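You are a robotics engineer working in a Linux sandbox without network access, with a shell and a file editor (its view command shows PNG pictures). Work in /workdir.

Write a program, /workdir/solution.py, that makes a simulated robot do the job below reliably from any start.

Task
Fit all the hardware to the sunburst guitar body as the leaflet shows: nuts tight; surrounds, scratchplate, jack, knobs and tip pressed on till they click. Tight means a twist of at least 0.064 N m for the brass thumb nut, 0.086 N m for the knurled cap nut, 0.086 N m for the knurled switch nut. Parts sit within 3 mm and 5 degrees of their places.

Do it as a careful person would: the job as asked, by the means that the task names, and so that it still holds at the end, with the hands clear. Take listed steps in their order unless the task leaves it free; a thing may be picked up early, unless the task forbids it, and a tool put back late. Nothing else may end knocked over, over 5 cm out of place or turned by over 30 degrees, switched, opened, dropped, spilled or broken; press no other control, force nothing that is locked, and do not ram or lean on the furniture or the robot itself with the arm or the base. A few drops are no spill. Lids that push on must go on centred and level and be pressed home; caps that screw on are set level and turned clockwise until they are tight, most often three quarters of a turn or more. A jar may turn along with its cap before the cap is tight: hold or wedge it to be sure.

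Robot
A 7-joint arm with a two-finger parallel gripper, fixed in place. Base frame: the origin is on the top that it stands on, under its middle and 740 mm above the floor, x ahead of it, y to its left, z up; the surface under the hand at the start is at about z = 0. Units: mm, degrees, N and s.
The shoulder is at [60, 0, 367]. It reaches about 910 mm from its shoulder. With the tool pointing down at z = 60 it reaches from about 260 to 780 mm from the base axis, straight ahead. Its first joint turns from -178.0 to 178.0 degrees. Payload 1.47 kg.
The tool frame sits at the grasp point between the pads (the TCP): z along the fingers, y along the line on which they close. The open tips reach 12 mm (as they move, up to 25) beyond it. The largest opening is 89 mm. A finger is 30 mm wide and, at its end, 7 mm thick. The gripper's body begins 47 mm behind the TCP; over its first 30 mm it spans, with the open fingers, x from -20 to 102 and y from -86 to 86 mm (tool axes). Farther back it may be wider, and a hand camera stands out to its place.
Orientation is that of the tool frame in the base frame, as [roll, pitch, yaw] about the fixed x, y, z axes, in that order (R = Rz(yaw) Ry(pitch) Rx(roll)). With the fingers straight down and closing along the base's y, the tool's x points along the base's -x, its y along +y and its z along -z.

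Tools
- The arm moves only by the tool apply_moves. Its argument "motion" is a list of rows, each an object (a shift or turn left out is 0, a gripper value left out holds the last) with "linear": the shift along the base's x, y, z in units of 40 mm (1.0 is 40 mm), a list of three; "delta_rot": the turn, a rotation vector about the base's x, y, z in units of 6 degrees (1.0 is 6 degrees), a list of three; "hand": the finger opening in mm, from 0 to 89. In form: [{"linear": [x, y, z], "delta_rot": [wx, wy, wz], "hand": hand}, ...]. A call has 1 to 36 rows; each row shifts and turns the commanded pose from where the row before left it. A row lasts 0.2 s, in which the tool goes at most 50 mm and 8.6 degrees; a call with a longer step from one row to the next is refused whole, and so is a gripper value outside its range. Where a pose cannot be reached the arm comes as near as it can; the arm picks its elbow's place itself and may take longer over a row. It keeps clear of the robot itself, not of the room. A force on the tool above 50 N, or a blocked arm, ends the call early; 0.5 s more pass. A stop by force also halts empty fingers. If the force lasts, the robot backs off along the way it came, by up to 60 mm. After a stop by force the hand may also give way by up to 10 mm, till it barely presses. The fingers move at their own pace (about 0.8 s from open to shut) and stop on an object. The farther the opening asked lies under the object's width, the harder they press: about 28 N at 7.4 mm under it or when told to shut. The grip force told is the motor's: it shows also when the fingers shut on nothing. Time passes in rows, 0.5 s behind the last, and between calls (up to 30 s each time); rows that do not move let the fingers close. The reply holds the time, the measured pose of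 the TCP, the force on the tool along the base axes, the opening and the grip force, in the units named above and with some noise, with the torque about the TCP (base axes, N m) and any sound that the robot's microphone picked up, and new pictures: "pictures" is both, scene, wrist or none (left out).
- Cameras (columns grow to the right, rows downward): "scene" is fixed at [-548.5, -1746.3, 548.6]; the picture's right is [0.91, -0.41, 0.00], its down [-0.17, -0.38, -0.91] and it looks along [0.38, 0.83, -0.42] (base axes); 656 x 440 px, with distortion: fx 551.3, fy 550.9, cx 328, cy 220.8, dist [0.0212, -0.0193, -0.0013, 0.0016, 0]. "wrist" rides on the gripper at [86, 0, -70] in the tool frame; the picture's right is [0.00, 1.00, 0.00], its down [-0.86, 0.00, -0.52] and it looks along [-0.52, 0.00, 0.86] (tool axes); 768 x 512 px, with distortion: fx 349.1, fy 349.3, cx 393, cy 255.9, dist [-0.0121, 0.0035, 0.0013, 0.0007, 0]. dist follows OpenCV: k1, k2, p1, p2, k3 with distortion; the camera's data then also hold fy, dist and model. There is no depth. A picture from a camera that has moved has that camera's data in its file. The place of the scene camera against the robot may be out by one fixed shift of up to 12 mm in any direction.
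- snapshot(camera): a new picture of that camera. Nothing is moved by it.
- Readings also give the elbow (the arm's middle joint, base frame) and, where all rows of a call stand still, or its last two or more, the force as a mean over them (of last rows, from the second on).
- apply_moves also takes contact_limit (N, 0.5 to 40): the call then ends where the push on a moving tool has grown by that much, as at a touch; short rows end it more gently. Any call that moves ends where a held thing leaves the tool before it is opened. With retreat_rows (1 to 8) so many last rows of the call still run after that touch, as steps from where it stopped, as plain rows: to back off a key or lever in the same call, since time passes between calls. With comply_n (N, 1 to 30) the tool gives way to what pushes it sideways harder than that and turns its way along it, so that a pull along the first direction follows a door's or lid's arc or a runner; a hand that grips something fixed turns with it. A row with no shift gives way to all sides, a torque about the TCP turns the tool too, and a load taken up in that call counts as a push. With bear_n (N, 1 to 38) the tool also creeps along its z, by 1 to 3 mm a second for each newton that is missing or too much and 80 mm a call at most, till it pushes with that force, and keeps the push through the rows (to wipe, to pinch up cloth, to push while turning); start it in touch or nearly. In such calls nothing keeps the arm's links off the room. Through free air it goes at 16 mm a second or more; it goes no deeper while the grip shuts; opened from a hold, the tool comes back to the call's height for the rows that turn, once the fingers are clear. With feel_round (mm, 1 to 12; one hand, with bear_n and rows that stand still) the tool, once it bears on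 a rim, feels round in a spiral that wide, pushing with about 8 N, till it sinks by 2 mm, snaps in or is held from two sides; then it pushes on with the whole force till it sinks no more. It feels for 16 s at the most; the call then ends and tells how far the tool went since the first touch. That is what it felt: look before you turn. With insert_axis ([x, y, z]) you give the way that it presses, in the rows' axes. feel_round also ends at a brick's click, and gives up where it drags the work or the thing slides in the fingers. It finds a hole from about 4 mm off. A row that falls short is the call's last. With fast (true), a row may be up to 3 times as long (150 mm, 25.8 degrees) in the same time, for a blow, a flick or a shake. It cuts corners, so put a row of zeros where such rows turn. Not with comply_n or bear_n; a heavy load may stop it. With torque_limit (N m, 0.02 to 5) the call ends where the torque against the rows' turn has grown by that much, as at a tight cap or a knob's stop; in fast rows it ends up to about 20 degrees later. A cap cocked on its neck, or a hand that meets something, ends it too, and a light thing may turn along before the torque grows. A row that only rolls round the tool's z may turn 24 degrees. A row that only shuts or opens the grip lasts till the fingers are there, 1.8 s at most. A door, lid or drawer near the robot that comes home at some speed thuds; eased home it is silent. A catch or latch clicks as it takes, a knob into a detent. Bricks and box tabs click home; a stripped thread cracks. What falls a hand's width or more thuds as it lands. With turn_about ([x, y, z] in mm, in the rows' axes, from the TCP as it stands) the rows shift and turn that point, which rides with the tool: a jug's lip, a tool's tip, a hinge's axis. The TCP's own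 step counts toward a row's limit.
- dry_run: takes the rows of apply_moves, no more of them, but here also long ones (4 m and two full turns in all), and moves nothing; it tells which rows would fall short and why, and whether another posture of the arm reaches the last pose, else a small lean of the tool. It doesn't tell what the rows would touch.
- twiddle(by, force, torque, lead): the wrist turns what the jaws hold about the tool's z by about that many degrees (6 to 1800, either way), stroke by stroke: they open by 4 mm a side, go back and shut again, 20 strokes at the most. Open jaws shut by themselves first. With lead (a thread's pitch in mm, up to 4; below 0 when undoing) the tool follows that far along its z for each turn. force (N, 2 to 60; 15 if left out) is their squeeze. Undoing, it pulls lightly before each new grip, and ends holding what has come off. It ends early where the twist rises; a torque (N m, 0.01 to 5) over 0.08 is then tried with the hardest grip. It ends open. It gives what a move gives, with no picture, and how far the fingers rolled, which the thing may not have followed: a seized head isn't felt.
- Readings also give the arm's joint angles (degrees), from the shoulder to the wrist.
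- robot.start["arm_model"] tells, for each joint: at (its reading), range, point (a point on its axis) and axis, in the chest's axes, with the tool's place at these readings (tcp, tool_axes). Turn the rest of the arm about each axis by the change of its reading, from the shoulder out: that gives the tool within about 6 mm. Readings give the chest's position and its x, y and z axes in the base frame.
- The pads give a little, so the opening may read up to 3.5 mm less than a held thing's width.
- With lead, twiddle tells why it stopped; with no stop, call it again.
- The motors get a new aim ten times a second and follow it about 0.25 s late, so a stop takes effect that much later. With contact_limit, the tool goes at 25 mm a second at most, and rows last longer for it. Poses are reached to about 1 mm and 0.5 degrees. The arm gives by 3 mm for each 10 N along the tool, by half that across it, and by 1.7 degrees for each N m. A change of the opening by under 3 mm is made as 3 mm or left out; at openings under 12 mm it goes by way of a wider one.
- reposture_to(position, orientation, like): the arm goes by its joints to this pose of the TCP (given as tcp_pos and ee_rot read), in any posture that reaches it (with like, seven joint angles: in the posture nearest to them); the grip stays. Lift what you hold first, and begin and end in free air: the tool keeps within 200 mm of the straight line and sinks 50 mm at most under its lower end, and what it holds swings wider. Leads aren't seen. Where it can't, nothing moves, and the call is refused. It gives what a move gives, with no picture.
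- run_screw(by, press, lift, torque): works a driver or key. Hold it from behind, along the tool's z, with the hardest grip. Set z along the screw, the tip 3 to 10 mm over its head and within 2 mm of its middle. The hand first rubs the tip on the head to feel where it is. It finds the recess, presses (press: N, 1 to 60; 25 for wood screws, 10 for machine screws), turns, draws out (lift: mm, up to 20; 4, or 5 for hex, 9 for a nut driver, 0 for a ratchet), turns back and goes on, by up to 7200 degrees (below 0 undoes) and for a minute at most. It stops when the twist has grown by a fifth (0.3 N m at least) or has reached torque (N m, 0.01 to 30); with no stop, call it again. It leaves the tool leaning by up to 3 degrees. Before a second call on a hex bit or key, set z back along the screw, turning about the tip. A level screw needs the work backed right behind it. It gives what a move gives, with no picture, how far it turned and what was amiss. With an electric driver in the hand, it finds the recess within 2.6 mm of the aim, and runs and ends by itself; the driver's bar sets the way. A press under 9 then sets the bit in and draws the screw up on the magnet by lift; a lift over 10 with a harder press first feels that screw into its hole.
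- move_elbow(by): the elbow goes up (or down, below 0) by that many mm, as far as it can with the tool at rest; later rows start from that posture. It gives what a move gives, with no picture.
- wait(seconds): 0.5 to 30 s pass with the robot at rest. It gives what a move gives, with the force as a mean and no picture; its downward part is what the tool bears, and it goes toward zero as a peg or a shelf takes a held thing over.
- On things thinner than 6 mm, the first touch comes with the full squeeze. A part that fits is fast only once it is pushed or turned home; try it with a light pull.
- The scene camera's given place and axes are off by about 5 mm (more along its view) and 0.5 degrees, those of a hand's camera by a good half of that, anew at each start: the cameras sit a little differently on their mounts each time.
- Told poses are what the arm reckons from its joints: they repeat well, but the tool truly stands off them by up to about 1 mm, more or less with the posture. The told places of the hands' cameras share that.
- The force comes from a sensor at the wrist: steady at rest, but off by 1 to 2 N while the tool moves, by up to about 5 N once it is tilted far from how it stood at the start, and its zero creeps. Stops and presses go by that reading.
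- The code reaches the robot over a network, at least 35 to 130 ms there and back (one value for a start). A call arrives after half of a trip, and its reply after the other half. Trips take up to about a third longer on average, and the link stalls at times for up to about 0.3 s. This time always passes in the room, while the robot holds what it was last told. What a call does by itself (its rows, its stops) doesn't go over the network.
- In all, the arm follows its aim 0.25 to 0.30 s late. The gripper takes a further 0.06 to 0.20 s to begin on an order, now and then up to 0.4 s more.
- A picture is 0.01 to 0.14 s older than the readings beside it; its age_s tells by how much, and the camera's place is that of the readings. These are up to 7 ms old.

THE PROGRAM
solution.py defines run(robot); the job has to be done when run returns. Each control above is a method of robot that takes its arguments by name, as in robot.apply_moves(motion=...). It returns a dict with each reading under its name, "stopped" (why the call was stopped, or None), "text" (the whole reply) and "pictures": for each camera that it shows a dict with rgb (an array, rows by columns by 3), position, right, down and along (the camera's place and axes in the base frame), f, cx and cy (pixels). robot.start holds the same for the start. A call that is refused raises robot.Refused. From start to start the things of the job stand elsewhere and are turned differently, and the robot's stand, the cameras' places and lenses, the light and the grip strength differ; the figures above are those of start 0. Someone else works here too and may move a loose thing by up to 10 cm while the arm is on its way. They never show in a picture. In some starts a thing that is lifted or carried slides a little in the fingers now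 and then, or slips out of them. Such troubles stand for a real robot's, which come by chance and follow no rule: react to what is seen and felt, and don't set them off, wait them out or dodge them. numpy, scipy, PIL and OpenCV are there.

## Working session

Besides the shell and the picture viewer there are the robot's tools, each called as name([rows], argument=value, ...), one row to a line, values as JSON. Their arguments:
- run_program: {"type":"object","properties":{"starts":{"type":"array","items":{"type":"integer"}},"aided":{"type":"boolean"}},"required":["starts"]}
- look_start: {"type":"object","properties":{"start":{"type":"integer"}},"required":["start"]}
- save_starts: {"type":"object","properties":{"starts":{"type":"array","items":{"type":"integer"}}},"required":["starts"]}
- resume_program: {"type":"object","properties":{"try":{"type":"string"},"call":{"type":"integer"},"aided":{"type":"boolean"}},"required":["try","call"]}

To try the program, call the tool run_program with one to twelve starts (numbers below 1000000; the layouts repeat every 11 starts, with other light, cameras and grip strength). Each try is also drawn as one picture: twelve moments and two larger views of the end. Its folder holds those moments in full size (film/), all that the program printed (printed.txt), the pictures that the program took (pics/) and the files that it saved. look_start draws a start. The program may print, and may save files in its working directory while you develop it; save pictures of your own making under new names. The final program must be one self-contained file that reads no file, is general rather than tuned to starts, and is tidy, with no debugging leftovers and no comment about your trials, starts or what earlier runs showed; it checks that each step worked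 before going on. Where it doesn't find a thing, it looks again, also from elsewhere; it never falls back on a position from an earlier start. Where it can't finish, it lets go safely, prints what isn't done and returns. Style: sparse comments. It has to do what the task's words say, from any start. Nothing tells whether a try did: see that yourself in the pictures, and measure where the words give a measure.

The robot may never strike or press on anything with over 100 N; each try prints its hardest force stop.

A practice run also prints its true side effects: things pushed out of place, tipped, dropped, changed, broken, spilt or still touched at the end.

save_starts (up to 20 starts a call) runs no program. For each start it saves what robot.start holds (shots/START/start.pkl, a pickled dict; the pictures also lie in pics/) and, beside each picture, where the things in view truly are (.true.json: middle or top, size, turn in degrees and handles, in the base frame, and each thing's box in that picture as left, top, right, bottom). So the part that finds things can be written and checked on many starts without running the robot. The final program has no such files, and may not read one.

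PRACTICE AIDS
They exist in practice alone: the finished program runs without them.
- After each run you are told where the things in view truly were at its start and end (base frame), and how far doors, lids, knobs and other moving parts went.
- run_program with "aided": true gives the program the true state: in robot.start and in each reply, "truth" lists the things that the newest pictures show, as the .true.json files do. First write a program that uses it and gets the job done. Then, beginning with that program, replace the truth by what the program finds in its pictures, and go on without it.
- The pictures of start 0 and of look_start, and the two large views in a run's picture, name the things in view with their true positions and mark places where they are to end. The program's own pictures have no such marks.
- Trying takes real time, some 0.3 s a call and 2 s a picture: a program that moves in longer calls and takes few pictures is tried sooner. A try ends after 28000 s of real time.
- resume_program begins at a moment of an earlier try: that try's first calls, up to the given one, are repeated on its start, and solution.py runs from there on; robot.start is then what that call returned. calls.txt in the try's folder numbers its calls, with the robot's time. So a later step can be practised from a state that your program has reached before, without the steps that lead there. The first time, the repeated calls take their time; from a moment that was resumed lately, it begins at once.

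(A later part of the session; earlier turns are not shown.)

```bash
cd /workdir; cat dev/x15.py; for s in 54 55 58; do echo "=== $s"; cut -c1-190 runs/036_start$s/out.txt | head -90; done
```

```text
import random
RNG = random.Random(START)
def dropper(j):
    a = j.arm; j.left = None
    def drop():
        j.left = None; here = a.pose; w = j.held.kind.band.width; d = turn(Z, RNG.uniform(0, 360)) @ X
        there = Pose(here.p + d * RNG.uniform(5, 30) + Z * 10, turn(turn(Z, RNG.uniform(0, 360)) @ X, RNG.uniform(10, 32)) @ here.R)
        if j.hand_gap(there, w + 20, j.bulk()) < 15 or j.leeway(a.joints, [there]) < 0: there = here.shifted(Z * 4)
        rows = a.rows(here, [there]); rows[-1]['hand'] = min(w + 20, 89)
        a.read(a.robot.apply_moves(motion=rows + [{}])); a.hand(w - 8); a.move(here); a.stalls += 1
        say('  INJECTED drop', j.held.kind.name, j.frame.local(here.p), a.width)
    jump = a.jump
    def g(*p):
        r = jump(*p)
        if j.left and j.held and r:
            j.left -= 1
            if j.left == 0: drop(); return False
        return r
    a.jump = g
    return drop
def drill(j):
    drop = dropper(j); j.find_guitar(); j.take_stock()
    for name in NAMES:
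        if time.time() - T0 > 2700: break
        seat = Seat(name, (RNG.choice((-40, 45, 120)), RNG.choice((-40, 0, 40))), 25, 0); todo = [1]
        def step():
            say('==', name, f't{j.arm.reply["time"]:.0f} real {time.time() - T0:.0f}')
            if time.time() - T0 > 3200: raise GiveUp('time')
            way = j.fetch(seat); j.arm.look()
            say('  GOT', name, tr(j, seat.kind, j.arm.pose(j.held.centre)))
            if todo:
                todo.pop(); j.left = RNG.randint(1, 6); j.go(way); drop(); j.check_grip()
            j.lay(0)
        try: j.persist(step); say('  OK', name)
        except GiveUp as e: say('  !! SKIP', name, e); j.let_go()
def flips(j):
    j.find_guitar(); j.take_stock()
    while len(j.fitted) < len(SEATS) and time.time() - T0 < 2700:
        kind = SEATS[len(j.fitted)].kind
        if kind.name != 'washer':
            def spoil():
                part = j.locate(kind); j.sought = kind
                if part.pose.tilt > 1: j.shift(part); part = j.locate(kind)
                j.fallen.append(kind); part.pose = part.pose @ Pose(2 * kind.shape.centre, turn(Y, 180)); say('  SPOIL', kind.name)
            j.persist(spoil)
        try: j.persist(j.fit_next)
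        except GiveUp as e: say('  !! SKIP', e); j.let_go(); j.fitted.append(SEATS[len(j.fitted)])
ALL = ['jack', 'bridge', 'cap nut', 'black pickup', 'gold knob', 'tailpiece', 'surround', 'jack', 'tip', 'nickel pickup', 'bridge', 'battery', 'scratchplate', 'black knob', 'cap nut', 'surround', 'switch nut', 'thumb nut']
k = 3 * (START % 6); NAMES = ALL[k:] + ALL[:k]
if START in (55, 58): Job.work = flips; SEATS[:] = [SEATS[0], SEATS[13], SEATS[14], SEATS[1]]
else: Job.work = drill
run = guarded(run)
=== 54
  take_stock 20 missing []
CK n=0 t=117.2 call=72 real=236 cpu=50
== jack t117 real 236
  inspect v33 jack  [454.4 146.5  10.6] t0 s0.53 [true-est [1.  0.3 0.4] t0]
  take jack lean 0>0 roll 2 bite 6.1 w26.0 miss [-0.4  0.   0.3]
  GOT jack [true-est [0.4 1.3 0.1] t0]
  INJECTED drop jack [263.9 115.3 160. ] 17.6
  spot_guitar [ 0.1 -0.2 45. ] -0.0
  add_missing jack[377. 172.  15.]m0.3
  look_about v41 [263.5 115.4   0. ] missing []
== jack t214 real 372
  inspect v46 jack  [371.6 166.5  10.2] t62 s0.39 [true-est [ 0.3  0.2 -0.2] t61]
  take jack lean -11>50 roll -28 bite 4.5 w26.0 miss [0.1 0.  0.1]
  lay [490.1 170.1  11.5] t0
  inspect v50 jack  [489.  170.6  10.6] t0 s0.52 [true-est [0.3 0.2 0.4] t0]
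  take jack lean 0>0 roll 4 bite 6.1 w26.0 miss [0.5 0.  0.2]
  GOT jack [true-est [0.8 0.8 0.7] t0]
  lay [490.4 170.1  10.5] t0
  OK jack
== bridge t370 real 514
  inspect v55 bridge  [340.3 279.9   5.2] t0 s0.66 [true-est [0.7 0.  1.8] t0]
  take bridge lean 0>0 roll -118 bite 8.5 w12.7 miss [-0.4  0.  -0.4]
  GOT bridge [true-est [0.2 0.1 0.6] t0]
  INJECTED drop bridge [ 90.4  80.8 153.4] 4.8
  spot_guitar [ 0.1  0.  45. ] 0.0
  add_missing bridge[ 70. -36.  62.]m0.5
  look_about v63 [90.5 79.9  0. ] missing []
== bridge t438 real 605
  inspect v68 bridge GONE
Traceback (most recent call last):
  File "solution.py", line 2418, in run
    try: f(Spy(robot))
         ~^^^^^^^^^^^^
  File "solution.py", line 2308, in run
    stage()
    ~~~~~^^
  File "solution.py", line 2489, in drill
    try: j.persist(step); say('  OK', name)
         ~~~~~~~~~^^^^^^
  File "solution.py", line 2269, in persist
    return step()
  File "solution.py", line 2484, in step
    way = j.fetch(seat); j.arm.look()
  File "solution.py", line 1980, in fetch
    part = self.locate(seat.kind)
  File "solution.py", line 1588, in locate
    self.mirages += (likely,) * (mere_guess or any(norm(likely.centre - miss) < 10 for miss in misses))
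                    ~~~~~~~~~~^~~~~~~~~~~~~~~~~~~~~~~~~~~~~~~~~~~~~~~~~~~~~~~~~~~~~~~~~~~~~~~~~~~~~~~~~
TypeError: can't multiply sequence by non-int of type 'numpy.bool'

real time 650
=== 55
  take_stock 20 missing []
CK n=0 t=125.4 call=79 real=280 cpu=60
  inspect v38 thumb nut  [356.7 -54.9  12.9] t0 s0.61 [true-est [-0.3 -0.8  0.1] t0]
  SPOIL thumb nut
== thumb nut
  inspect v41 thumb nut  [356.9 -54.8  12.9] t180 s0.53 [true-est [-0.4 -0.9  0.1] t0]
  take thumb nut lean 0>0 roll 62 bite 4.8 w20.0 miss [ 0.1  0.  -0. ]
  lay [ 429.8 -230.5    3.1] t180
  inspect v45 thumb nut  [ 430.2 -230.7    2.9] t180 s0.53 [true-est [-0.5 -0.7  0.1] t0]
  take thumb nut lean 70>-34 roll 99 bite 4.4 w19.3 miss [-0.4  0.  -0. ]
  lay [ 430.9 -230.2   19.5] t76
  inspect v51 thumb nut GONE
  add_missing thumb nut[ 398. -128.   13.]m1.6 thumb nut[ 440. -226.   10.]m1.3
  look_about v55 [ 430.9 -230.2   19.5] missing []
  inspect v58 thumb nut  [ 397.4 -127.9   12.9] t0 s0.59 [true-est [-0.7 -1.2  0.1] t0]
  take thumb nut lean 0>0 roll -28 bite 4.8 w19.3 miss [-0.3  0.   1. ]
  aim v60 held [-1.5  0.3 26.3] t0.2 s0.56 [true-est [-0.5 -0.1  0.6] t0] body [0.1 0.7] 0.02 s0.65
  aim v61 held [-1.2  0.3 26.1] t0.3 s0.58 [true-est [-0.  -0.3  1. ] t0] body [0.1 0.9] -0.02 s0.64
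  insert off [ 0.8 -0.4  4. ] F[-0.8  0.4 -0.2] clicks 0
  screw True off [ 1.1 -1.6 -0.9]
  gap v62 -0.1 [true-est [-0.4  0.1  0.1] t0]
CK n=1 t=565.0 call=220 real=750 cpu=100
== washer
  inspect v65 washer  [422.2 -25.8  18.2] t0 s0.52 [true-est [-0.5 -0.5 -0.2] t0]
  take washer lean 12>0 roll 5 bite 3.9 w31.1 miss [ 0.8  0.  -2. ]
  aim v67 held [-12.4  -0.3  21.6] t0.3 s0.66 [true-est [ 0.4 -0.5  0.2] t0] body [ 1.  -0.8] -0.11 s0.54
  aim v68 held [-13.   -0.   21.7] t0.4 s0.60 [true-est [ 0.  -0.7 -0.1] t1] body [ 1.2 -1.1] -0.15 s0.50
  insert off [ 0.4 -0.   3.5] F[0.9 0.8 0.2] clicks 0
  gap v69 -0.4 [true-est [ 0.4 -0.4 -0.2] t0]
CK n=2 t=609.5 call=248 real=795 cpu=101
  inspect v72 switch nut  [316.6  -7.3  17.3] t24 s0.49 [true-est [ 0.3 -1.  -0.3] t23]
  take switch nut lean -24>0 roll 39 bite 5.8 w20.0 miss [-0.4  0.  -0.3]
  lay [509.1 150.1   4.6] t0
  inspect v76 switch nut  [510.3 150.1   3.8] t0 s0.52 [true-est [ 0.2 -1.3  0.2] t0]
  SPOIL switch nut
== switch nut
  inspect v79 switch nut  [510.1 149.9   3.8] t180 s0.52 [true-est [ 0.3 -1.   0.2] t0]
  take switch nut lean 0>0 roll -3 bite 5.8 w19.3 miss [ 0.4  0.  -0.1]
  lay [510.3 150.3   4. ] t180
  inspect v83 switch nut  [511.  150.8   3.8] t180 s0.52 [true-est [-0.5 -1.   0.2] t0]
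  take switch nut lean 0>0 roll -3 bite 5.8 w20.0 miss [0.2 0.  0.1]
  lay [509.4 149.8   3.7] t180
  inspect v87 switch nut  [510.  150.2   3.8] t180 s0.53 [true-est [ 0.4 -1.4  0.2] t0]
  take switch nut lean 0>0 roll -3 bite 5.8 w19.6 miss [-0.3  0.   0.8]
  lay [510.3 169.6   3.7] t180
  inspect v91 switch nut  [511.5 169.9   3.8] t180 s0.52 [true-est [ 0.2 -1.1  0.2] t0]
  take switch nut lean 70>-34 roll 57 bite 4.7 w19.3 miss [ 0.1  0.  -0.1]
  lay [511.1 109.8  18.6] t76
  inspect v97 switch nut  [508.6 112.8   9.8] t94 s0.35 [true-est [-0.5 -1.   0.2] t90]
  take switch nut lean -14>70 roll 137 bite 4.1 w20.0 miss [0.2 0.  0.9]
  lay [ 510.  -249.6    8.6] t10
  inspect v101 switch nut  [ 510.3 -249.6    3.8] t0 s0.43 [true-est [-0.8 -0.6  0.2] t180]
  take switch nut lean 0>0 roll -4 bite 5.9 w19.3 miss [-0.3  0.   0.4]
  aim v103 held [-0.5 -0.2 26.5] t0.1 s0.71 [true-est [ 0.2 -0.6 -0.6] t180] body [ 0.5 -0.8] -0.12 s0.56
  aim v104 held [-0.1 -0.1 26.2] t0.1 s0.75 [true-est [-0.5 -1.1 -0.6] t180] body [ 0.9 -0.8] -0.12 s0.51
  insert off [0.1 0.1 4.7] F[0.8 0.  0.1] clicks 0
  screw False off [-0.2 -0.1  0.4]
  lay [509.8 150.8   5.9] t180
  !! reject t1269 v104: the switch nut does not take the thread
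  spot_guitar [ 0.2  0.6 45. ] -0.0
== switch nut
  inspect v109 switch nut  [510.3 151.3   3.8] t180 s0.53 [true-est [ 0.1 -0.5  3.2] t180]
  take switch nut lean 0>0 roll -3 bite 5.8 w20.0 miss [0.5 0.  0.7]
  lay [510.3 150.    4.2] t180
  inspect v113 switch nut  [509.7 151.    3.8] t180 s0.51 [true-est [-0.2 -1.2  3.2] t180]
  take switch nut lean 0>0 roll -3 bite 5.8 w19.6 miss [0.1 0.  0.7]
  lay [509.9 150.4   4.2] t180
  inspect v117 switch nut  [509.6 151.4   3.8] t180 s0.49 [true-est [-0.1 -0.6  3.2] t180]
  take switch nut lean 0>0 roll -3 bite 5.8 w19.6 miss [-0.4  0.   0.8]
  lay [510.7 170.2   3.9] t180
  inspect v121 switch nut  [509.2 171.1   5.4] t170 s0.54 [true-est [-0.5 -0.3  0.6] t171]
  take switch nut lean 70>-28 roll 56 bite 2.9 w19.6 miss [-0.1  0.  -0.1]
  lay [510.1 151.1  15. ] t72
  inspect v127 switch nut  [507.  150.1   9.8] t85 s0.40 [true-est [-0.5 -0.2  1.2] t87]
  take switch nut lean -10>70 roll 138 bite 4.4 w19.3 miss [ 0.1  0.  -0.1]
  lay [ 510.4 -250.1    5.3] t5
  inspect v131 switch nut  [ 510.4 -250.3    3.8] t0 s0.44 [true-est [-0.8 -0.9  0.2] t0]
  take switch nut lean 0>0 roll -4 bite 5.9 w20.0 miss [ 0.   0.  -0.4]
  aim v133 held [ 0.3  0.5 25.7] t0.0 s0.72 [true-est [-0.7 -1.1  0. ] t0] body [ 0.9 -1. ] -0.10 s0.46
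  aim v134 held [ 0.6 -0.2 25.5] t0.0 s0.79 [true-est [-0.2 -1.1 -0.8] t0] body [ 0.7 -0.8] -0.17 s0.41
  start_thread True
  insert off [ 0.7 -0.   6.9] F[ 0.5 -0.3  0.7] clicks 0
  screw True off [ 0.5 -0.7  0.3]
  gap v135 0.4 [true-est [ 0.5 -0.  -0.2] t0]
CK n=3 t=1786.7 call=702 real=1943 cpu=180
  inspect v140 thumb nut GONE
Traceback (most recent call last):
  File "solution.py", line 2418, in run
    try: f(Spy(robot))
         ~^^^^^^^^^^^^
=== 58
  take_stock 20 missing []
CK n=0 t=125.5 call=74 real=253 cpu=48
  inspect v34 thumb nut  [ 422.3 -107.1   12.9] t0 s0.72 [true-est [-1.1 -0.   0.1] t0]
  SPOIL thumb nut
== thumb nut
  inspect v37 thumb nut  [ 422.2 -107.1   12.9] t180 s0.76 [true-est [-1.  -0.1  0.1] t0]
  !! take t207 v38: the fingers met something above the thumb nut
  spot_guitar [ 0.  -0.1 45. ] 0.0
== thumb nut
  inspect v43 thumb nut  [ 422.1 -107.1   12.9] t180 s0.75 [true-est [-1.  -0.1  0.1] t0]
  !! take t264 v44: the fingers met something above the thumb nut
  spot_guitar [ 0.1 -0.1 45. ] 0.0
== thumb nut
  inspect v49 thumb nut  [ 422.2 -107.1   12.9] t180 s0.74 [true-est [-1.  -0.   0.1] t0]
  !! take t321 v50: the fingers met something above the thumb nut
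  spot_guitar [-0.  -0.1 45. ] 0.0
== thumb nut
  inspect v55 thumb nut  [ 422.  -107.    12.9] t180 s0.76 [true-est [-0.8 -0.1  0.1] t0]
  take thumb nut lean 70>-34 roll 66 bite 3.1 w20.0 miss [ 0.2  0.  -0.6]
  lay [ 469.9 -250.3   18.8] t76
  inspect v61 thumb nut GONE
  add_missing thumb nut[ 385. -122.   13.]m2.1 thumb nut[ 468. -248.   10.]m1.0
  look_about v65 [ 469.9 -250.3   18.8] missing []
  inspect v68 thumb nut  [ 385.4 -122.3   12.9] t0 s0.72 [true-est [-0.3  0.3  0.1] t0]
  take thumb nut lean 0>0 roll -13 bite 4.8 w19.6 miss [0.2 0.  0.5]
  aim v70 held [-0.3  0.5 26.1] t0.1 s0.82 [true-est [-0.1 -0.3 -0.5] t0] body [0.1 0.1] 0.00 s0.66
  aim v71 held [-0.3  0.4 26.1] t0.0 s0.82 [true-est [-0.1 -0.2  0.2] t0] body [0.2 0.2] 0.02 s0.69
  insert off [0.1 0.2 4.7] F[-1.1  0.2  0.7] clicks 0
  screw True off [ 0.3 -0.1 -0.9]
  gap v72 -0.2 [true-est [-0.5 -0.3  0.1] t0]
CK n=1 t=703.0 call=262 real=864 cpu=120
== washer
  inspect v75 washer  [422.4 -21.5  18.2] t0 s0.61 [true-est [-0.6 -0.  -0.2] t0]
  take washer lean 12>0 roll 5 bite 3.9 w31.6 miss [ 1.1  0.  -1.1]
  aim v77 held [-12.5   0.4  22.3] t0.2 s0.70 [true-est [-0.4 -0.3 -0.1] t0] body [ 0.2 -0.2] -0.04 s0.50
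  aim v78 held [-12.5   0.3  22.6] t0.2 s0.65 [true-est [-0.8 -0.3  0.2] t0] body [ 0.1 -0. ] -0.03 s0.48
  insert off [-0.5 -0.2  2.8] F[-0.2  0.4  0.5] clicks 0
  gap v79 -0.4 [true-est [-1.6  0.3 -0.2] t0]
CK n=2 t=751.1 call=290 real=913 cpu=123
  inspect v82 switch nut  [303.6  -7.6  13.8] t0 s0.65 [true-est [-0.6  0.1  0.2] t0]
  SPOIL switch nut
== switch nut
  inspect v85 switch nut  [303.6  -7.7  13.8] t180 s0.63 [true-est [-0.6  0.3  0.2] t0]
  take switch nut lean 0>0 roll 76 bite 5.8 w19.6 miss [-0.4  0.   0.1]
  lay [510.   90.    4.1] t180
  inspect v89 switch nut  [510.4  90.1   3.8] t180 s0.64 [true-est [-1.   0.1  0.2] t0]
  take switch nut lean 0>0 roll 2 bite 5.8 w19.6 miss [0.1 0.  0.4]
  lay [510.1  90.1   4.1] t180
  inspect v93 switch nut  [510.9  89.9   3.8] t180 s0.68 [true-est [-0.8 -0.3  0.2] t0]
  take switch nut lean 0>0 roll 2 bite 5.8 w19.6 miss [0.4 0.  0. ]
  lay [510.1  90.1   3.8] t180
  inspect v97 switch nut  [510.7  90.2   3.8] t180 s0.64 [true-est [-1.3 -0.   0.2] t0]
  take switch nut lean 0>0 roll 2 bite 5.8 w20.0 miss [-0.2  0.  -0.1]
  lay [ 510.8 -309.4    3.8] t180
  inspect v101 switch nut  [ 510.7 -310.3    3.8] t180 s0.63 [true-est [-0.3 -0.4  0.2] t0]
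  take switch nut lean 70>-34 roll 58 bite 4.7 w20.0 miss [-0.8  0.   0.3]
  lay [ 429.8 -329.6   19.2] t76
  inspect v107 switch nut  [ 421.8 -330.1    9.6] t89 s0.48 [true-est [-0.5  0.9  0.4] t90]
  take switch nut lean -9>70 roll -88 bite 5.4 w20.0 miss [ 0.2  0.  -0.2]
  lay [ 510.7 -309.6    9.8] t10
  inspect v111 switch nut  [ 510.  -310.3    3.8] t0 s0.64 [true-est [-0.3  0.3  0.2] t180]
  take switch nut lean 0>0 roll -4 bite 5.9 w18.8 miss [-0.3  0.   0. ]
  aim v113 held [-1.   0.4 26.2] t0.2 s0.53 [true-est [-0.6 -0.4 -0.5] t180] body [0.1 0.2] -0.02 s0.63
  aim v114 held [-0.6  0.4 26.1] t0.3 s0.59 [true-est [-0.7 -0.1  0. ] t179] body [0.  0.4] -0.13 s0.51
  insert off [-0.1  0.9  4.9] F[-0.4  0.   0.2] clicks 0
  screw False off [ 0.4 -0.6  1. ]
  lay [ 430.9 -329.5    3.8] t180
  !! reject t1445 v114: the switch nut does not take the thread
  spot_guitar [ 0.3 -0.2 45. ] -0.1
== switch nut
  inspect v119 switch nut  [ 431.6 -328.5    3.8] t180 s0.60 [true-est [-1.1  0.   0.2] t180]
  take switch nut lean 70>-34 roll 66 bite 4.7 w19.6 miss [-0.7  0.   0.8]
  lay [ 429.8 -329.5   18.7] t76
  inspect v125 switch nut  [ 438.6 -334.8    9.6] t90 s0.45 [true-est [-0.3  0.   0.4] t90]
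  take switch nut lean 70>-8 roll 84 bite 5.6 w20.0 miss [ 0.3  0.  -0.3]
  lay [ 429.9 -330.4    6. ] t12
  inspect v129 switch nut  [ 430.2 -330.     3.8] t0 s0.63 [true-est [-0.3 -0.6  0.2] t0]
  take switch nut lean 0>0 roll 3 bite 5.9 w19.2 miss [-0.3  0.  -0.1]
  aim v131 held [-1.7  0.2 25.9] t0.0 s0.36 [true-est [-0.4  1.5  1.6] t0] body [0.4 0.2] -0.04 s0.59
  aim v132 held [-2.2  0.5 25.6] t0.0 s0.51 [true-est [-0.4  0.7  1.2] t0] body [0.2 0.4] -0.27 s0.52
  insert off [ 0.1 -0.6  4.7] F[-2.5 -1.5 -1.5] clicks 0
  screw True off [-0.7 -2.5  0.7]
  gap v133 0.1 [true-est [-1.  -0.2 -0.2] t0]
CK n=3 t=1847.0 call=682 real=2049 cpu=197
  inspect v138 thumb nut GONE
Traceback (most recent call last):
  File "solution.py", line 2418, in run
    try: f(Spy(robot))
         ~^^^^^^^^^^^^
  File "solution.py", line 2308, in run
```

```bash
cd /workdir; grep -n '[])] \* \|\*= ' src/*.py | cut -c1-200; for s in 56 57 59 60 61; do echo "=== $s"; grep -v '^  take \|spot_guitar\|GOT' runs/036_start$s/out.txt | cut -c1-150 | grep -v '^  File\|^    \|^Traceback' | head -70; done
```

```text
src/a_geom.py:46:    return cv2.Rodrigues(unit(np.asarray(axis, float)) * math.radians(degrees))[0]
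src/a_geom.py:124:    corners = np.array([[1, 1], [-1, 1], [-1, -1], [1, -1]]) * [dx / 2 - r, dy / 2 - r] + [x, y]
src/a_geom.py:127:    a = np.radians(np.arange(4)[:, None] * 90 + np.linspace(0, 90, 7))
src/a_geom.py:137:    s = (np.arange(count) + 0.5) * ends[-1] / count
src/a_geom.py:139:    return outline[i] + side[i] * (1 - (ends[i] - s) / length[i])[:, None], unit(side[i])
src/a_geom.py:178:            self.walls.append(([level(outline, z0 + (k + 0.5) * (z1 - z0) / count) for k in range(count)],
src/a_geom.py:179:                               level(side[:, ::-1] * [1, -1], 0), (side * np.roll(side, 1, 0)).sum(1) < 0.7, level(0 * side, 1)))
src/a_geom.py:196:        heights = self.origin[2] + np.arange(size[2]) * self.CELL
src/a_geom.py:209:        return np.transpose(np.unravel_index(chosen, cells.shape))[:, ::-1] * self.CELL + self.origin
src/a_geom.py:226:                front = ((eye - ring) * normals).sum(1) > 0
src/a_geom.py:232:        seen = ~self.holds(points[:, None] + way[:, None] * self.MARCH[:, None]).any(1)
src/b_vision.py:23:    return [vec(*block) * [1, side, 1] for block in (pad, knuckle, link) for side in (1, -1)]
src/b_vision.py:39:        self.image = cv2.GaussianBlur(np.sqrt(self.rgb.astype(np.float32) + 8) * 2048, (0, 0), 0.8).astype(np.uint16)
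src/b_vision.py:62:                         y * gain + p1 * (r2 + 2 * y * y) + 2 * p2 * x * y], -1) * self.focal + self.middle
src/b_vision.py:75:            return self.sample(pixels, self.image) * np.float32(1 / 128)
src/b_vision.py:88:            near = seen & (np.linalg.norm(offset - along[:, None] * way, axis=1) < other.radius)
src/b_vision.py:90:                steps = np.maximum(along[near, None] + np.linspace(-1, 1, 40) * other.radius, 1.)
src/b_vision.py:91:                seen[near] = ~other.holds(at.local(points[near, None] + way[near, None] * steps[..., None])).any(1)
src/b_vision.py:93:        run = (self.project(points + 0.1 * tangents) - pixels) * 10
src/b_vision.py:95:        return points, pixels, unit(run)[:, ::-1] * [1, -1], weights
src/b_vision.py:100:        line = pixels[:, None] + normals[:, None] * steps[:, None]
src/b_vision.py:101:        side = normals[:, None, ::-1] * [1, -1]
src/b_vision.py:110:        worth *= (here >= before) & (here > after) & (self.clearance(line[:, 2:-3]) > 1)
src/b_vision.py:121:def fit(shape, pose, views, spans=(6, 4, 3, 2, 2), free=np.eye(6), others=(), stiffness=(0.05,) * 6):
src/b_vision.py:132:            slope = np.c_[normals, -(normals * q[:, :2]).sum(1) / q[:, 2]] * view.focal[0] / q[:, 2:]
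src/c_models.py:35:POLES = list(itertools.product((-9.5, 9.5), np.arange(-2.5, 3) * 10.1))
src/c_models.py:93:        return self.tilts if self.period or not fallen else (0, 25, 60, 90) + (125, 155, 180) * (not self.two_faced)
src/d_find.py:18:        red += np.log(np.minimum(view.sample(pixels, view.rgb)[..., 0], 170) + 20.) * clear
src/d_find.py:24:        labels = np.zeros((int(2 * half / cell) + 1,) * 2, np.uint8)
src/d_find.py:51:        rows = [state[:3] / 3, state[3:6] * 2]
src/d_find.py:54:            rows.append(((view.project(placed(state)(points)) - targets) * normals).sum(1) * weights)
src/d_search.py:51:        facing &= ~shape.holds(shape.flesh[:, None] + way[:, None] * shape.MARCH[:, None]).any(1)
src/d_search.py:71:        pad = vec(-1, 1) * self.BORDER * self.CELL
src/d_search.py:96:                field[window] += (yy - xx - 2j * xy) * (clear / (xx + yy + 9 ** 2))
src/d_search.py:100:                self.answers[way, k] = np.clip((field * np.complex64(np.exp(-2j * math.pi * way / 8))).real, 0, 1) * 255
src/d_search.py:123:        bulge = (-xx - yy - np.hypot(xx - yy, 2 * xy))[inner, inner] * self.open
src/d_search.py:125:        return [self.frame(self.corner + vec(columns[n] + self.BORDER, rows[n] + self.BORDER, 0) * self.CELL)
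src/d_search.py:135:        ways = np.round(np.arctan2(tangents[chosen, 1], tangents[chosen, 0]) * 8 / math.pi).astype(int) % 8
src/d_search.py:140:        return total, len(ways) * 255, origin
src/d_search.py:147:            best = total.max(0) * self.open
src/d_search.py:151:                spot = self.frame(self.corner + vec(i + self.BORDER, j + self.BORDER, 0) * self.CELL + Z * self.RISE * total[:, j, i].argmax())
src/d_search.py:173:    part.pose, part.score = fit(part.shape, part.pose, views, spans, free, others, (0.05,) * 3 + (0.02,) * 3)
src/d_search.py:222:        return fit(kind.marks, pose, views, (3, 2, 2), np.eye(6)[:3], [(guess.shape, guess.pose)], (3,) * 6)[1]
src/d_search.py:233:    front, back = (cues([end] * len(views), views, white)['blue'] for end in ends)
src/d_search.py:241:    length = np.mean([view.outline(part.shape, part.pose)[3].sum() for view in views] or [0]) * part.shape.spacing
src/d_search.py:242:    doubt = 0.2 + off_colour(part, views, white, fallen) + vec(1, 0.35, 0.1, 0, 0)[len(views)] * (part.kind.upright in fallen)
src/d_search.py:243:    part.merit = (part.score - doubt) * length ** 0.3 - 0.15 * np.clip(-2 - part.foot, 0, 5)
src/e_arm.py:164:        self.read(self.robot.apply_moves(motion=[{}] * 3, bear_n=8, feel_round=4, insert_axis=[0, 0, -1]))
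src/f_bench.py:9:    return np.vstack([face.reshape(-1, 3)] + [face[::2, i] * [1, 1, k] for i in (0, -1) for k in (0.1, 0.3, 0.5, 0.7, 0.85)])
src/f_bench.py:14:    a = np.linspace(-1, 1, 70) * 2 * math.atan(bulge / 80)
src/f_bench.py:174:                point, gaps = stage(tuple(start + (end - start) * n / count))
src/f_bench.py:175:                least = np.minimum(*[there - 4 + vec(0, 0, 0, 0.2, 0) * norm(point - p) for p, there in ends])
src/f_bench.py:189:            aside = frame.R @ (np.sign(frame.local(pose.p)[0]) * 60, -30, 40) if side < 100 else turn(Z, side - 50) @ (100, 0, 40)
src/f_bench.py:195:        for pose in (ring(side, 390, z) for side in (here, (here + there) / 2, there) for z in (220, 380) + (140,) * bool(self.held)):
src/f_bench.py:206:            return np.abs(stops[a][0] - stops[b][0]).max() + (60 + 0.3 * stops[a][1].p[2] * bool(self.held)) * (a != b)
src/f_bench.py:299:        return not (np.linalg.norm(cloud[between] - target - along[between, None] * way, axis=1) < 14).any()
src/f_bench.py:319:            views += [view] * bool(view)
src/g_scout.py:65:        for floor, depth, supports in [(0, 0, 9)] + [(TOP, 17.5, 17)] * bool(on_guitar):
src/g_scout.py:98:        faces = [0, 3, TOP, TOP - 16] + [10, 17] * bool(self.tray)
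src/g_scout.py:112:        found = self.search(views, [kind], before.centre, 24) or [before] * fallen
src/g_scout.py:152:            least = np.clip(0.7 * self.scores.get(kind, 0) * (kind in self.fallen and sweeps < 3), 0.26, 0.38)
src/g_scout.py:160:                self.mirages += (likely,) * (mere_guess or any(norm(likely.centre - miss) < 10 for miss in misses))
src/g_scout.py:166:            self.mirages *= sweeps != 3
src/g_scout.py:167:            self.fallen += [kind] * (sweeps > 1)
src/h_grips.py:69:        length = len(bites) * norm(band.line[1] - band.line[0])
src/h_grips.py:83:    slides = {band.slide * share * side for share in (0, 0.5, 1) + (1.4, 1.8) * (not plain) for side in (1, -1)}
src/h_grips.py:136:                    free(a.shifted((b.p - a.p) * share)) for a, b in zip(poses, poses[1:]) for share in (0, 0.25, 0.5, 0.75)):
src/h_grips.py:152:            sweep = [Pose(goal.p, turn(Z, a) @ goal.R) for a in np.unique(np.linspace(-1.1, 1.1, 5) * seat.sweep)]
src/h_grips.py:187:        areas = [LEADS] + [LANE] * (part.kind.upright is not self.sought)
src/i_hand.py:29:        offset = (here.p - way.goal.p) * [1, 1, 0] * (norm((here.p - way.goal.p)[:2]) < 12)
src/i_hand.py:48:            pose, score = fit(part.shape, part.pose, [view], (7, 5, 3, 2), PLANAR, others, (1.,) * 6)
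src/i_hand.py:56:        miss = goal.local(arm.pose.p) * [1, 0, 1]
src/i_hand.py:80:            arm.touch(arm.pose.shifted(unit(part.pose.R @ X * [1, 1, 0]) * 24 + Z * 3), 8)
src/i_hand.py:91:            return sum(np.minimum(standing.query(skin[::5, :2] + step[:2] * share)[0], 12).mean() for share in (0.25, 0.5, 0.75, 1))
src/j_job.py:23:        spin = flat(0, 0, 0, round(spin / (seat.kind.period or 1)) * (seat.kind.period or 1))
src/j_job.py:53:        for _ in range(round((seat.drop / pitch + 5) * 180 / seat.sweep)):
src/j_job.py:54:            tight = (tight + 1) * arm.twist(max(wrap(facing(arm.pose.R)[0] - yaw) + seat.sweep, 20), pitch, torque)
src/j_job.py:113:        middle = band.line[0] * [1, 1, 0] + Z * (kind.tips[1] + reach(band.width))
src/j_job.py:176:        body = body.shifted(3 * unit((SHOULDER - body(seat.place.p)) * [1, 1, 0]))
=== 56
  take_stock 20 missing []
CK n=0 t=137.6 call=80 real=283 cpu=59
== surround t138 real 283
  inspect v38 surround  [-311.5  217.2    4. ] t0 s0.64 [true-est [-0.6 -0.   0. ] t0]
  lay [-350.3  150.     4.1] t0
  inspect v42 surround  [-350.   148.7    4. ] t0 s0.55 [true-est [-0.4  0.1  0. ] t0]
  lay [-350.3 -250.1    5.3] t0
  inspect v46 surround  [-349.9 -249.4    4. ] t0 s0.60 [true-est [-0.8  0.2  0. ] t0]
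== surround t283 real 403
  inspect v51 surround  [-349.9 -249.5    4. ] t0 s0.61 [true-est [-0.8  0.3  0. ] t0]
  lay [-350.2 -329.8    4.7] t0
  inspect v55 surround  [-349.7 -329.9    4. ] t0 s0.57 [true-est [-0.2 -0.4  0. ] t0]
  !! lay t358 v56: the part has left the fingers
  add_missing surround[-175. -236.    4.]m2.8 surround[-331. -201.    4.]m3.8
  look_about v62 [-331.5 -208.3    0. ] missing []
== surround t385 real 499
  inspect v67 surround  [-330.9 -201.1    4. ] t0 s0.58 [true-est [-1.2  0.   0. ] t0]
  lay [-330.  -291.1    4.4] t0
  inspect v73 surround  [-328.7 -290.8    4. ] t0 s0.54 [true-est [-0.6 -0.2  0. ] t0]
  lay [-310.9 -149.3    4.2] t0
  inspect v77 surround  [-309.7 -150.     4. ] t0 s0.55 [true-est [-0.9  0.2  0. ] t0]
== surround t531 real 632
  inspect v84 surround  [-309.7 -150.1    4. ] t0 s0.61 [true-est [-0.9  0.3  0. ] t0]
  lay [-330.6 -230.5    4.3] t0
  inspect v90 surround  [-330.  -230.8    4. ] t0 s0.59 [true-est [-0.9 -0.3  0. ] t0]
  lay [-350.3  150.6    5.7] t0
  inspect v96 surround  [-350.2  150.1    4. ] t0 s0.59 [true-est [-1.2 -0.4  0. ] t0]
== surround t676 real 757
  inspect v103 surround  [-350.2  149.9    4. ] t0 s0.62 [true-est [-1.2 -0.1  0. ] t0]
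  lay [-310.7 -149.6    4.3] t0
  inspect v109 surround  [-310.1 -150.2    4. ] t0 s0.59 [true-est [-0.5  0.4  0. ] t0]
  lay [-350.3 -329.7    4.2] t0
  inspect v113 surround  [-349.5 -330.2    4. ] t0 s0.54 [true-est [-0.4  0.   0. ] t0]
== surround t819 real 884
  inspect v118 surround  [-349.6 -330.2    4. ] t0 s0.56 [true-est [-0.4  0.   0. ] t0]
  lay [-350.2 -250.5    4.2] t0
  inspect v122 surround  [-349.5 -250.2    4. ] t0 s0.59 [true-est [-1.2  0.   0. ] t0]
  lay [-350.1  150.8    4.4] t0
  inspect v128 surround  [-349.2  150.9    4. ] t0 s0.60 [true-est [-1.2 -0.1  0. ] t0]
== surround t948 real 992
  inspect v135 surround  [-349.2  150.9    4. ] t0 s0.61 [true-est [-1.2 -0.1  0. ] t0]
  lay [-310.6 -149.8    4.2] t0
  inspect v141 surround  [-310.2 -150.1    4. ] t0 s0.60 [true-est [-0.4  0.2  0. ] t0]
  !! lay t1047 v142: the part has left the fingers
  add_missing surround[-175. -236.    4.]m2.8 surround[-342. -259.    4.]m3.6
  look_about v148 [-344.3 -266.2    0. ] missing []
== surround t1074 real 1104
  inspect v153 surround  [-342.3 -258.7    4. ] t0 s0.57 [true-est [-0.3 -0.5  0. ] t0]
  lay [-310.6 -330.1    5.3] t0
  inspect v159 surround  [-309.8 -330.7    4. ] t0 s0.62 [true-est [-1.1 -0.2  0. ] t0]
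  lay [-309.7 -149.9    4.5] t0
  inspect v165 surround  [-308.9 -149.8    4. ] t0 s0.62 [true-est [-0.7  0.   0. ] t0]
== surround t1225 real 1225
  inspect v170 surround  [-308.9 -149.8    4. ] t0 s0.63 [true-est [-0.7 -0.1  0. ] t0]
  lay [-329.4 -229.8    4.4] t0
  inspect v176 surround  [-328.8 -230.3    4. ] t0 s0.59 [true-est [-1.   0.3  0. ] t0]
  !! lay t1316 v177: the part has left the fingers
  add_missing surround[-175. -236.    4.]m2.8 surround[-348.  150.    4.]m3.9
  look_about v183 [-349.4  151.3    0. ] missing []
== surround t1344 real 1331
  inspect v188 surround  [-348.2  149.8    4. ] t0 s0.60 [true-est [-1.2 -0.   0. ] t0]
  lay [-310.  -149.4    4. ] t0
  inspect v192 surround  [-309.  -149.9    4. ] t0 s0.61 [true-est [-0.6  0.1  0. ] t0]
  lay [-350.8 -329.9    4.6] t0
  inspect v196 surround  [-350.  -329.8    4. ] t0 s0.53 [true-est [-1.  -0.4  0. ] t0]
  !! SKIP surround the place of the surround is out of reach
== jack t1462 real 1425
  inspect v199 jack  [383.7 113.8  10.6] t0 s0.47 
  INJECTED drop jack [ 93.3  72.1 160.7] 17.2
  add_missing surround[-175. -236.    4.]m2.8 jack[39. 45. 56.]m1.4
=== 57
  take_stock 20 missing []
CK n=0 t=116.9 call=72 real=231 cpu=49
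== nickel pickup t117 real 231
  inspect v35 nickel pickup  [-295.3 -152.3   12.7] t0 s0.43 [true-est [0.2 0.7 0.3] t0]
  add_missing nickel pickup[-295. -187.   11.]m1.7
  look_about v43 [-273.8  -88.1    0. ] missing []
== nickel pickup t205 real 304
  inspect v48 nickel pickup  [-295.2 -185.9   12.7] t0 s0.39 [true-est [0.1 0.2 0.3] t0]
  INJECTED drop nickel pickup [-293.5 -187.2   97.6] 30.4
  !! lay t258 v50: the part has left the fingers
  add_missing nickel pickup[-282. -205.   12.]m1.9
  look_about v56 [-293.1 -187.8    0. ] missing []
== nickel pickup t282 real 394
  inspect v61 nickel pickup  [-282.7 -205.7   12.7] t0 s0.42 [true-est [0.6 1.1 0.3] t0]
  lay [-291.1 -209.5   12.8] t0
  OK nickel pickup
== bridge t343 real 448
  inspect v66 bridge  [317.1 244.8   5.2] t0 s0.65 [true-est [0.6 0.9 1.7] t0]
  INJECTED drop bridge [198.  120.1 152. ] 4.7
  add_missing bridge[212. 145.  16.]m2.9
  look_about v74 [196.9 120.3   0. ] missing []
== bridge t415 real 521
  inspect v79 bridge  [212.8 143.1  13.7] t20 s0.71 [true-est [-0.   2.5  3.3] t9]
  !! lay t486 v80: the part has left the fingers
  add_missing bridge[317. 103.   6.]m3.0
  look_about v86 [219.6 114.4   0. ] missing []
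== bridge t511 real 639
  inspect v91 bridge ROLL0 [316.1 103.    6.4] t0 s0.55 [true-est [-0.3  0.7  0.6] t90]
  lay [ -50.4 -270.3   10. ] t53
  inspect v97 bridge ROLL0 [ -41.6 -271.5    6.4] t0 s0.54 [true-est [-0.5  0.   0.6] t90]
  lay [ -50.9 -270.     9.8] t53
  inspect v103 bridge ROLL0 [ -44.7 -270.2    6.4] t0 s0.51 [true-est [-0.4  0.7  0.6] t90]
  lay [-109.7 -310.2   10.1] t53
  inspect v109 bridge ROLL0 [-103.3 -310.1    6.4] t0 s0.51 [true-est [0.3 0.5 0.6] t90]
  !! lay t765 v110: the part has left the fingers
  add_missing bridge[ -73. -420.    7.]m2.5
  look_about v116 [-122.4 -309.     0. ] missing []
== bridge t790 real 888
  inspect v121 bridge ROLL0 [ -74.  -420.7    6.4] t0 s0.58 [true-est [0.  0.2 0.6] t90]
  lay [ -69.5 -330.     9.6] t53
  inspect v125 bridge  [ -73.  -330.9    5.2] t0 s0.67 [true-est [-0.1  0.4  1.7] t0]
  lay [ -70.8 -330.7    5.5] t0
  OK bridge
== battery t935 real 1003
  inspect v130 battery  [264.  160.2   8.2] t0 s0.52 [true-est [-0.3  2.4  0.7] t0]
  INJECTED drop battery [261.6 156.2  96.4] 18.0
  add_missing battery[284. 160.   9.]m2.2
  look_about v138 [262.8 154.7   0. ] missing []
== battery t1006 real 1062
  inspect v141 battery  [284.4 159.6   8.2] t0 s0.55 [true-est [-0.6  2.   0.8] t0]
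  lay [-170.1 -249.9    8.4] t0
  OK battery
== scratchplate t1080 real 1124
  inspect v146 scratchplate  [435.6 135.8   6.3] t0 s0.64 [true-est [ 0.2 -0.1  0.7] t0]
  INJECTED drop scratchplate [427.6  80.6 141. ] 32.5
  add_missing scratchplate[471. -79.   6.]m0.3
  look_about v154 [407.6  49.3   0. ] missing []
== scratchplate t1138 real 1176
  inspect v157 scratchplate GONE
TypeError: can't multiply sequence by non-int of type 'numpy.bool'

real time 1188
=== 59
  take_stock 20 missing []
CK n=0 t=136.9 call=79 real=261 cpu=50
== surround t137 real 261
  inspect v34 surround  [-286.3   78.8    4. ] t0 s0.59 [true-est [0.3 1.7 0. ] t0]
  INJECTED drop surround [-99.8  -5.8 160.3] 38.1
  add_missing surround[-373. -186.    4.]m2.9 surround[-94.  27.  49.]m3.8
  look_about v42 [-100.7   -5.1    0. ] missing []
== surround t231 real 345
  inspect v47 surround  [-94.3  26.4  49. ] t0 s0.66 [true-est [0.4 0.9 0. ] t0]
  !! lay t282 v49: the part has left the fingers
  add_missing surround[-373. -186.    4.]m2.9 surround[-187.   30.   49.]m4.1
  look_about v55 [-183.1   31.4    0. ] missing []
== surround t309 real 442
  inspect v60 surround  [-187.2   29.5   49. ] t0 s0.67 [true-est [-0.  1.  0.] t0]
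  lay [-350.2   70.3    4.5] t0
  OK surround
== switch nut t376 real 501
  inspect v65 switch nut  [331.4  19.2  13.8] t0 s0.65 [true-est [-0.4  0.1  0.2] t0]
  INJECTED drop switch nut [289.3  37.7 105.3] 10.9
  add_missing surround[-373. -186.    4.]m2.9 switch nut[307.  34.  18.]m1.9
  look_about v73 [289.8  37.6   0. ] missing []
== switch nut t440 real 591
  inspect v76 switch nut  [306.5  34.3  17.2] t23 s0.60 [true-est [0.5 0.6 0.8] t24]
  lay [450.4 129.5   3.7] t0
  inspect v80 switch nut  [450.4 129.1   3.8] t0 s0.63 [true-est [-0.1 -0.   0.2] t0]
  lay [470.6 129.9   3.8] t1
  OK switch nut
== thumb nut t558 real 686
  inspect v85 thumb nut  [ 377.3 -111.7   12.9] t0 s0.73 [true-est [-0.2  0.6  0.1] t0]
  lay [ 490.3 -249.7    3.2] t0
  inspect v89 thumb nut  [ 489.7 -249.9    2.9] t0 s0.72 [true-est [ 0.  -0.2  0.1] t0]
  lay [510.4  70.4   3. ] t0
  inspect v93 thumb nut  [510.5  69.7   2.9] t0 s0.70 [true-est [ 0.3 -0.3  0.1] t0]
== thumb nut t669 real 782
  inspect v98 thumb nut  [510.4  69.7   2.9] t0 s0.71 [true-est [ 0.4 -0.3  0.1] t0]
  !! leave t700 v99: the part has left the fingers
  add_missing surround[-373. -186.    4.]m2.9 thumb nut[426. -94.  13.]m2.3 thumb nut[511.  70.   3.]m2.4
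  look_about v105 [510.4  69.9   0. ] missing []
== thumb nut t728 real 842
  inspect v108 thumb nut  [510.9  69.8   2.9] t0 s0.72 [true-est [0.6 0.3 0.1] t0]
  lay [509.8  70.3   2.9] t0
  inspect v112 thumb nut  [509.9  69.9   2.9] t0 s0.69 [true-est [0.2 0.2 0.1] t0]
  lay [ 510.6 -329.3    3.9] t0
  inspect v116 thumb nut  [ 511.  -329.3    2.9] t0 s0.69 [true-est [-0.3 -0.1  0.1] t0]
== thumb nut t850 real 945
  inspect v121 thumb nut  [ 511.2 -329.4    2.9] t0 s0.73 [true-est [-0.5 -0.   0.1] t0]
  lay [ 489.9 -250.7    3.2] t0
  inspect v125 thumb nut  [ 490.2 -251.6    2.9] t0 s0.71 [true-est [-0.5  0.1  0.1] t0]
  lay [510.4  70.1   2.9] t0
  inspect v129 thumb nut  [510.3  69.7   2.9] t0 s0.70 [true-est [ 0.6 -0.3  0.1] t0]
== thumb nut t972 real 1048
  inspect v134 thumb nut  [510.3  69.7   2.9] t0 s0.72 [true-est [ 0.5 -0.3  0.1] t0]
  lay [509.8  70.2   2.8] t0
  inspect v138 thumb nut  [509.6  68.9   2.9] t0 s0.71 [true-est [ 0.5 -0.2  0.1] t0]
  lay [ 509.8 -329.7    3. ] t0
  inspect v142 thumb nut  [ 510.4 -330.     2.9] t0 s0.74 [true-est [-0.5 -0.1  0.1] t0]
== thumb nut t1090 real 1149
  inspect v147 thumb nut  [ 510.5 -329.9    2.9] t0 s0.73 [true-est [-0.6 -0.2  0.1] t0]
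  lay [ 489.9 -249.6    2.8] t0
  inspect v151 thumb nut  [ 490.4 -250.3    2.9] t0 s0.67 [true-est [-0.  -0.6  0.1] t0]
  !! lay t1179 v152: the part has left the fingers
  add_missing surround[-373. -186.    4.]m2.9 thumb nut[426. -94.  13.]m2.3 thumb nut[511.  70.   3.]m2.4
  look_about v158 [509.8  69.6   0. ] missing []
== thumb nut t1208 real 1257
  inspect v161 thumb nut GONE
TypeError: can't multiply sequence by non-int of type 'numpy.bool'

real time 1272
=== 60
  take_stock 20 missing []
CK n=0 t=135.4 call=79 real=277 cpu=58
== jack t135 real 277
  inspect v36 jack  [402.3 181.3  10.6] t0 s0.47 
  INJECTED drop jack [208.4  64.4 151.2] 17.2
  add_missing jack[284.  63.  10.]m0.9
  look_about v44 [208.8  65.1   0. ] missing []
== jack t230 real 433
  inspect v49 jack GONE
TypeError: can't multiply sequence by non-int of type 'numpy.bool'

real time 488
=== 61
  take_stock 20 missing []
CK n=0 t=139.8 call=80 real=287 cpu=63
== black pickup t140 real 287
  inspect v36 black pickup  [-302.   206.    12.9] t0 s0.62 [true-est [-0.5  0.   0.1] t0]
  INJECTED drop black pickup [-115.2   68.8  195.4] 30.5
  add_missing black pickup[-136.   99.   59.]m2.1
  look_about v44 [-115.    68.7    0. ] missing []
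== black pickup t238 real 387
  inspect v47 black pickup  [-135.9   98.9   57.9] t0 s0.54 [true-est [-0.7  0.3  0.1] t0]
  lay [-290.6  -49.4   12.8] t0
  OK black pickup
== gold knob t308 real 464
  inspect v52 gold knob  [316.7  31.4  24.5] t0 s0.65 [true-est [ 0.2 -0.4  0.5] t0]
  INJECTED drop gold knob [197.9  84.6 145.1] 16.8
  add_missing gold knob[274. -15.   8.]m2.1 gold knob[178.  74.  53.]m1.6
  look_about v60 [197.8  84.3   0. ] missing []
== gold knob t372 real 558
  inspect v63 gold knob  [273.8 -15.9   7.5] t0 s0.65 [true-est [-0.5  0.1  0.5] t0]
  lay [ 450.  -270.4    7.5] t0
  OK gold knob
== tailpiece t452 real 614
  inspect v68 tailpiece  [265.9 141.2   6.5] t0 s0.67 [true-est [-0.3 -0.1  0.5] t0]
  INJECTED drop tailpiece [196.9  52.8 151.3] 10.4
  add_missing gold knob[178.  74.  53.]m1.6 tailpiece[205.   1.  12.]m2.4
  look_about v76 [196.8  53.1   0. ] missing []
== tailpiece t526 real 684
  inspect v81 tailpiece ROLL0 [205.5   1.7  12. ] t0 s0.54 [true-est [-0.2 -0.8  0. ] t90]
  nudge tailpiece 1 at [205.5   1.7  12. ]
  add_missing gold knob[178.  74.  53.]m1.6 tailpiece[205.   2.  12.]m2.3
  look_about v87 [205.5   1.7   0. ] missing []
== tailpiece t610 real 754
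  inspect v92 tailpiece ROLL0 [205.4   1.8  12. ] t0 s0.60 [true-est [-0.8 -0.2  0. ] t90]
  nudge tailpiece 2 at [205.4   1.8  12. ]
  add_missing gold knob[178.  74.  53.]m1.6 tailpiece[205.   2.  12.]m2.3
  look_about v98 [205.4   1.8   0. ] missing []
== tailpiece t692 real 827
  inspect v103 tailpiece ROLL0 [205.3   1.7  12. ] t0 s0.54 [true-est [-0.7 -0.1  0. ] t90]
  nudge tailpiece 3 at [205.3   1.7  12. ]
  add_missing gold knob[178.  74.  53.]m1.6 tailpiece[205.   2.  12.]m2.3
  look_about v109 [205.3   1.7   0. ] missing []
== tailpiece t771 real 896
  inspect v114 tailpiece ROLL0 [205.4   1.8  12. ] t0 s0.61 [true-est [-0.7 -0.3  0. ] t90]
  nudge tailpiece 4 at [205.4   1.8  12. ]
  add_missing gold knob[178.  74.  53.]m1.6 tailpiece[205.   2.  12.]m2.3
  look_about v120 [205.4   1.8   0. ] missing []
== tailpiece t858 real 969
  inspect v125 tailpiece ROLL0 [205.    1.8  12. ] t0 s0.54 [true-est [-0.3 -0.2  0. ] t90]
  nudge tailpiece 5 at [205.    1.8  12. ]
  add_missing gold knob[178.  74.  53.]m1.6 tailpiece[205.   2.  12.]m2.3
  look_about v131 [205.    1.8   0. ] missing []
== tailpiece t941 real 1041
  inspect v136 tailpiece ROLL0 [204.9   2.   12. ] t0 s0.55 [true-est [-0.3 -0.4  0. ] t90]
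  nudge tailpiece 6 at [204.9   2.   12. ]
  add_missing gold knob[178.  74.  53.]m1.6 tailpiece[205.   2.  12.]m2.3
  look_about v142 [204.9   2.    0. ] missing []
== tailpiece t1024 real 1119
  inspect v147 tailpiece ROLL0 [205.    1.9  12. ] t0 s0.53 [true-est [-0.3 -0.3  0. ] t90]
  nudge tailpiece 7 at [205.    1.9  12. ]
  add_missing gold knob[178.  74.  53.]m1.6 tailpiece[205.   2.  12.]m2.3
  look_about v153 [205.    1.9   0. ] missing []
== tailpiece t1112 real 1187
  inspect v158 tailpiece ROLL0 [204.8   1.9  12. ] t0 s0.51 [true-est [-0.1 -0.3  0. ] t90]
  nudge tailpiece 8 at [204.8   1.9  12. ]
  add_missing gold knob[178.  74.  53.]m1.6 tailpiece[205.   2.  12.]m2.3
  look_about v164 [204.8   1.9   0. ] missing []
== tailpiece t1198 real 1268
  inspect v169 tailpiece ROLL0 [204.8   1.9  12. ] t0 s0.52 [true-est [-0.2 -0.3  0. ] t90]
  nudge tailpiece 9 at [204.8   1.9  12. ]
  !! SKIP tailpiece the fingers have no room at the tailpiece
== surround t1256 real 1310
```

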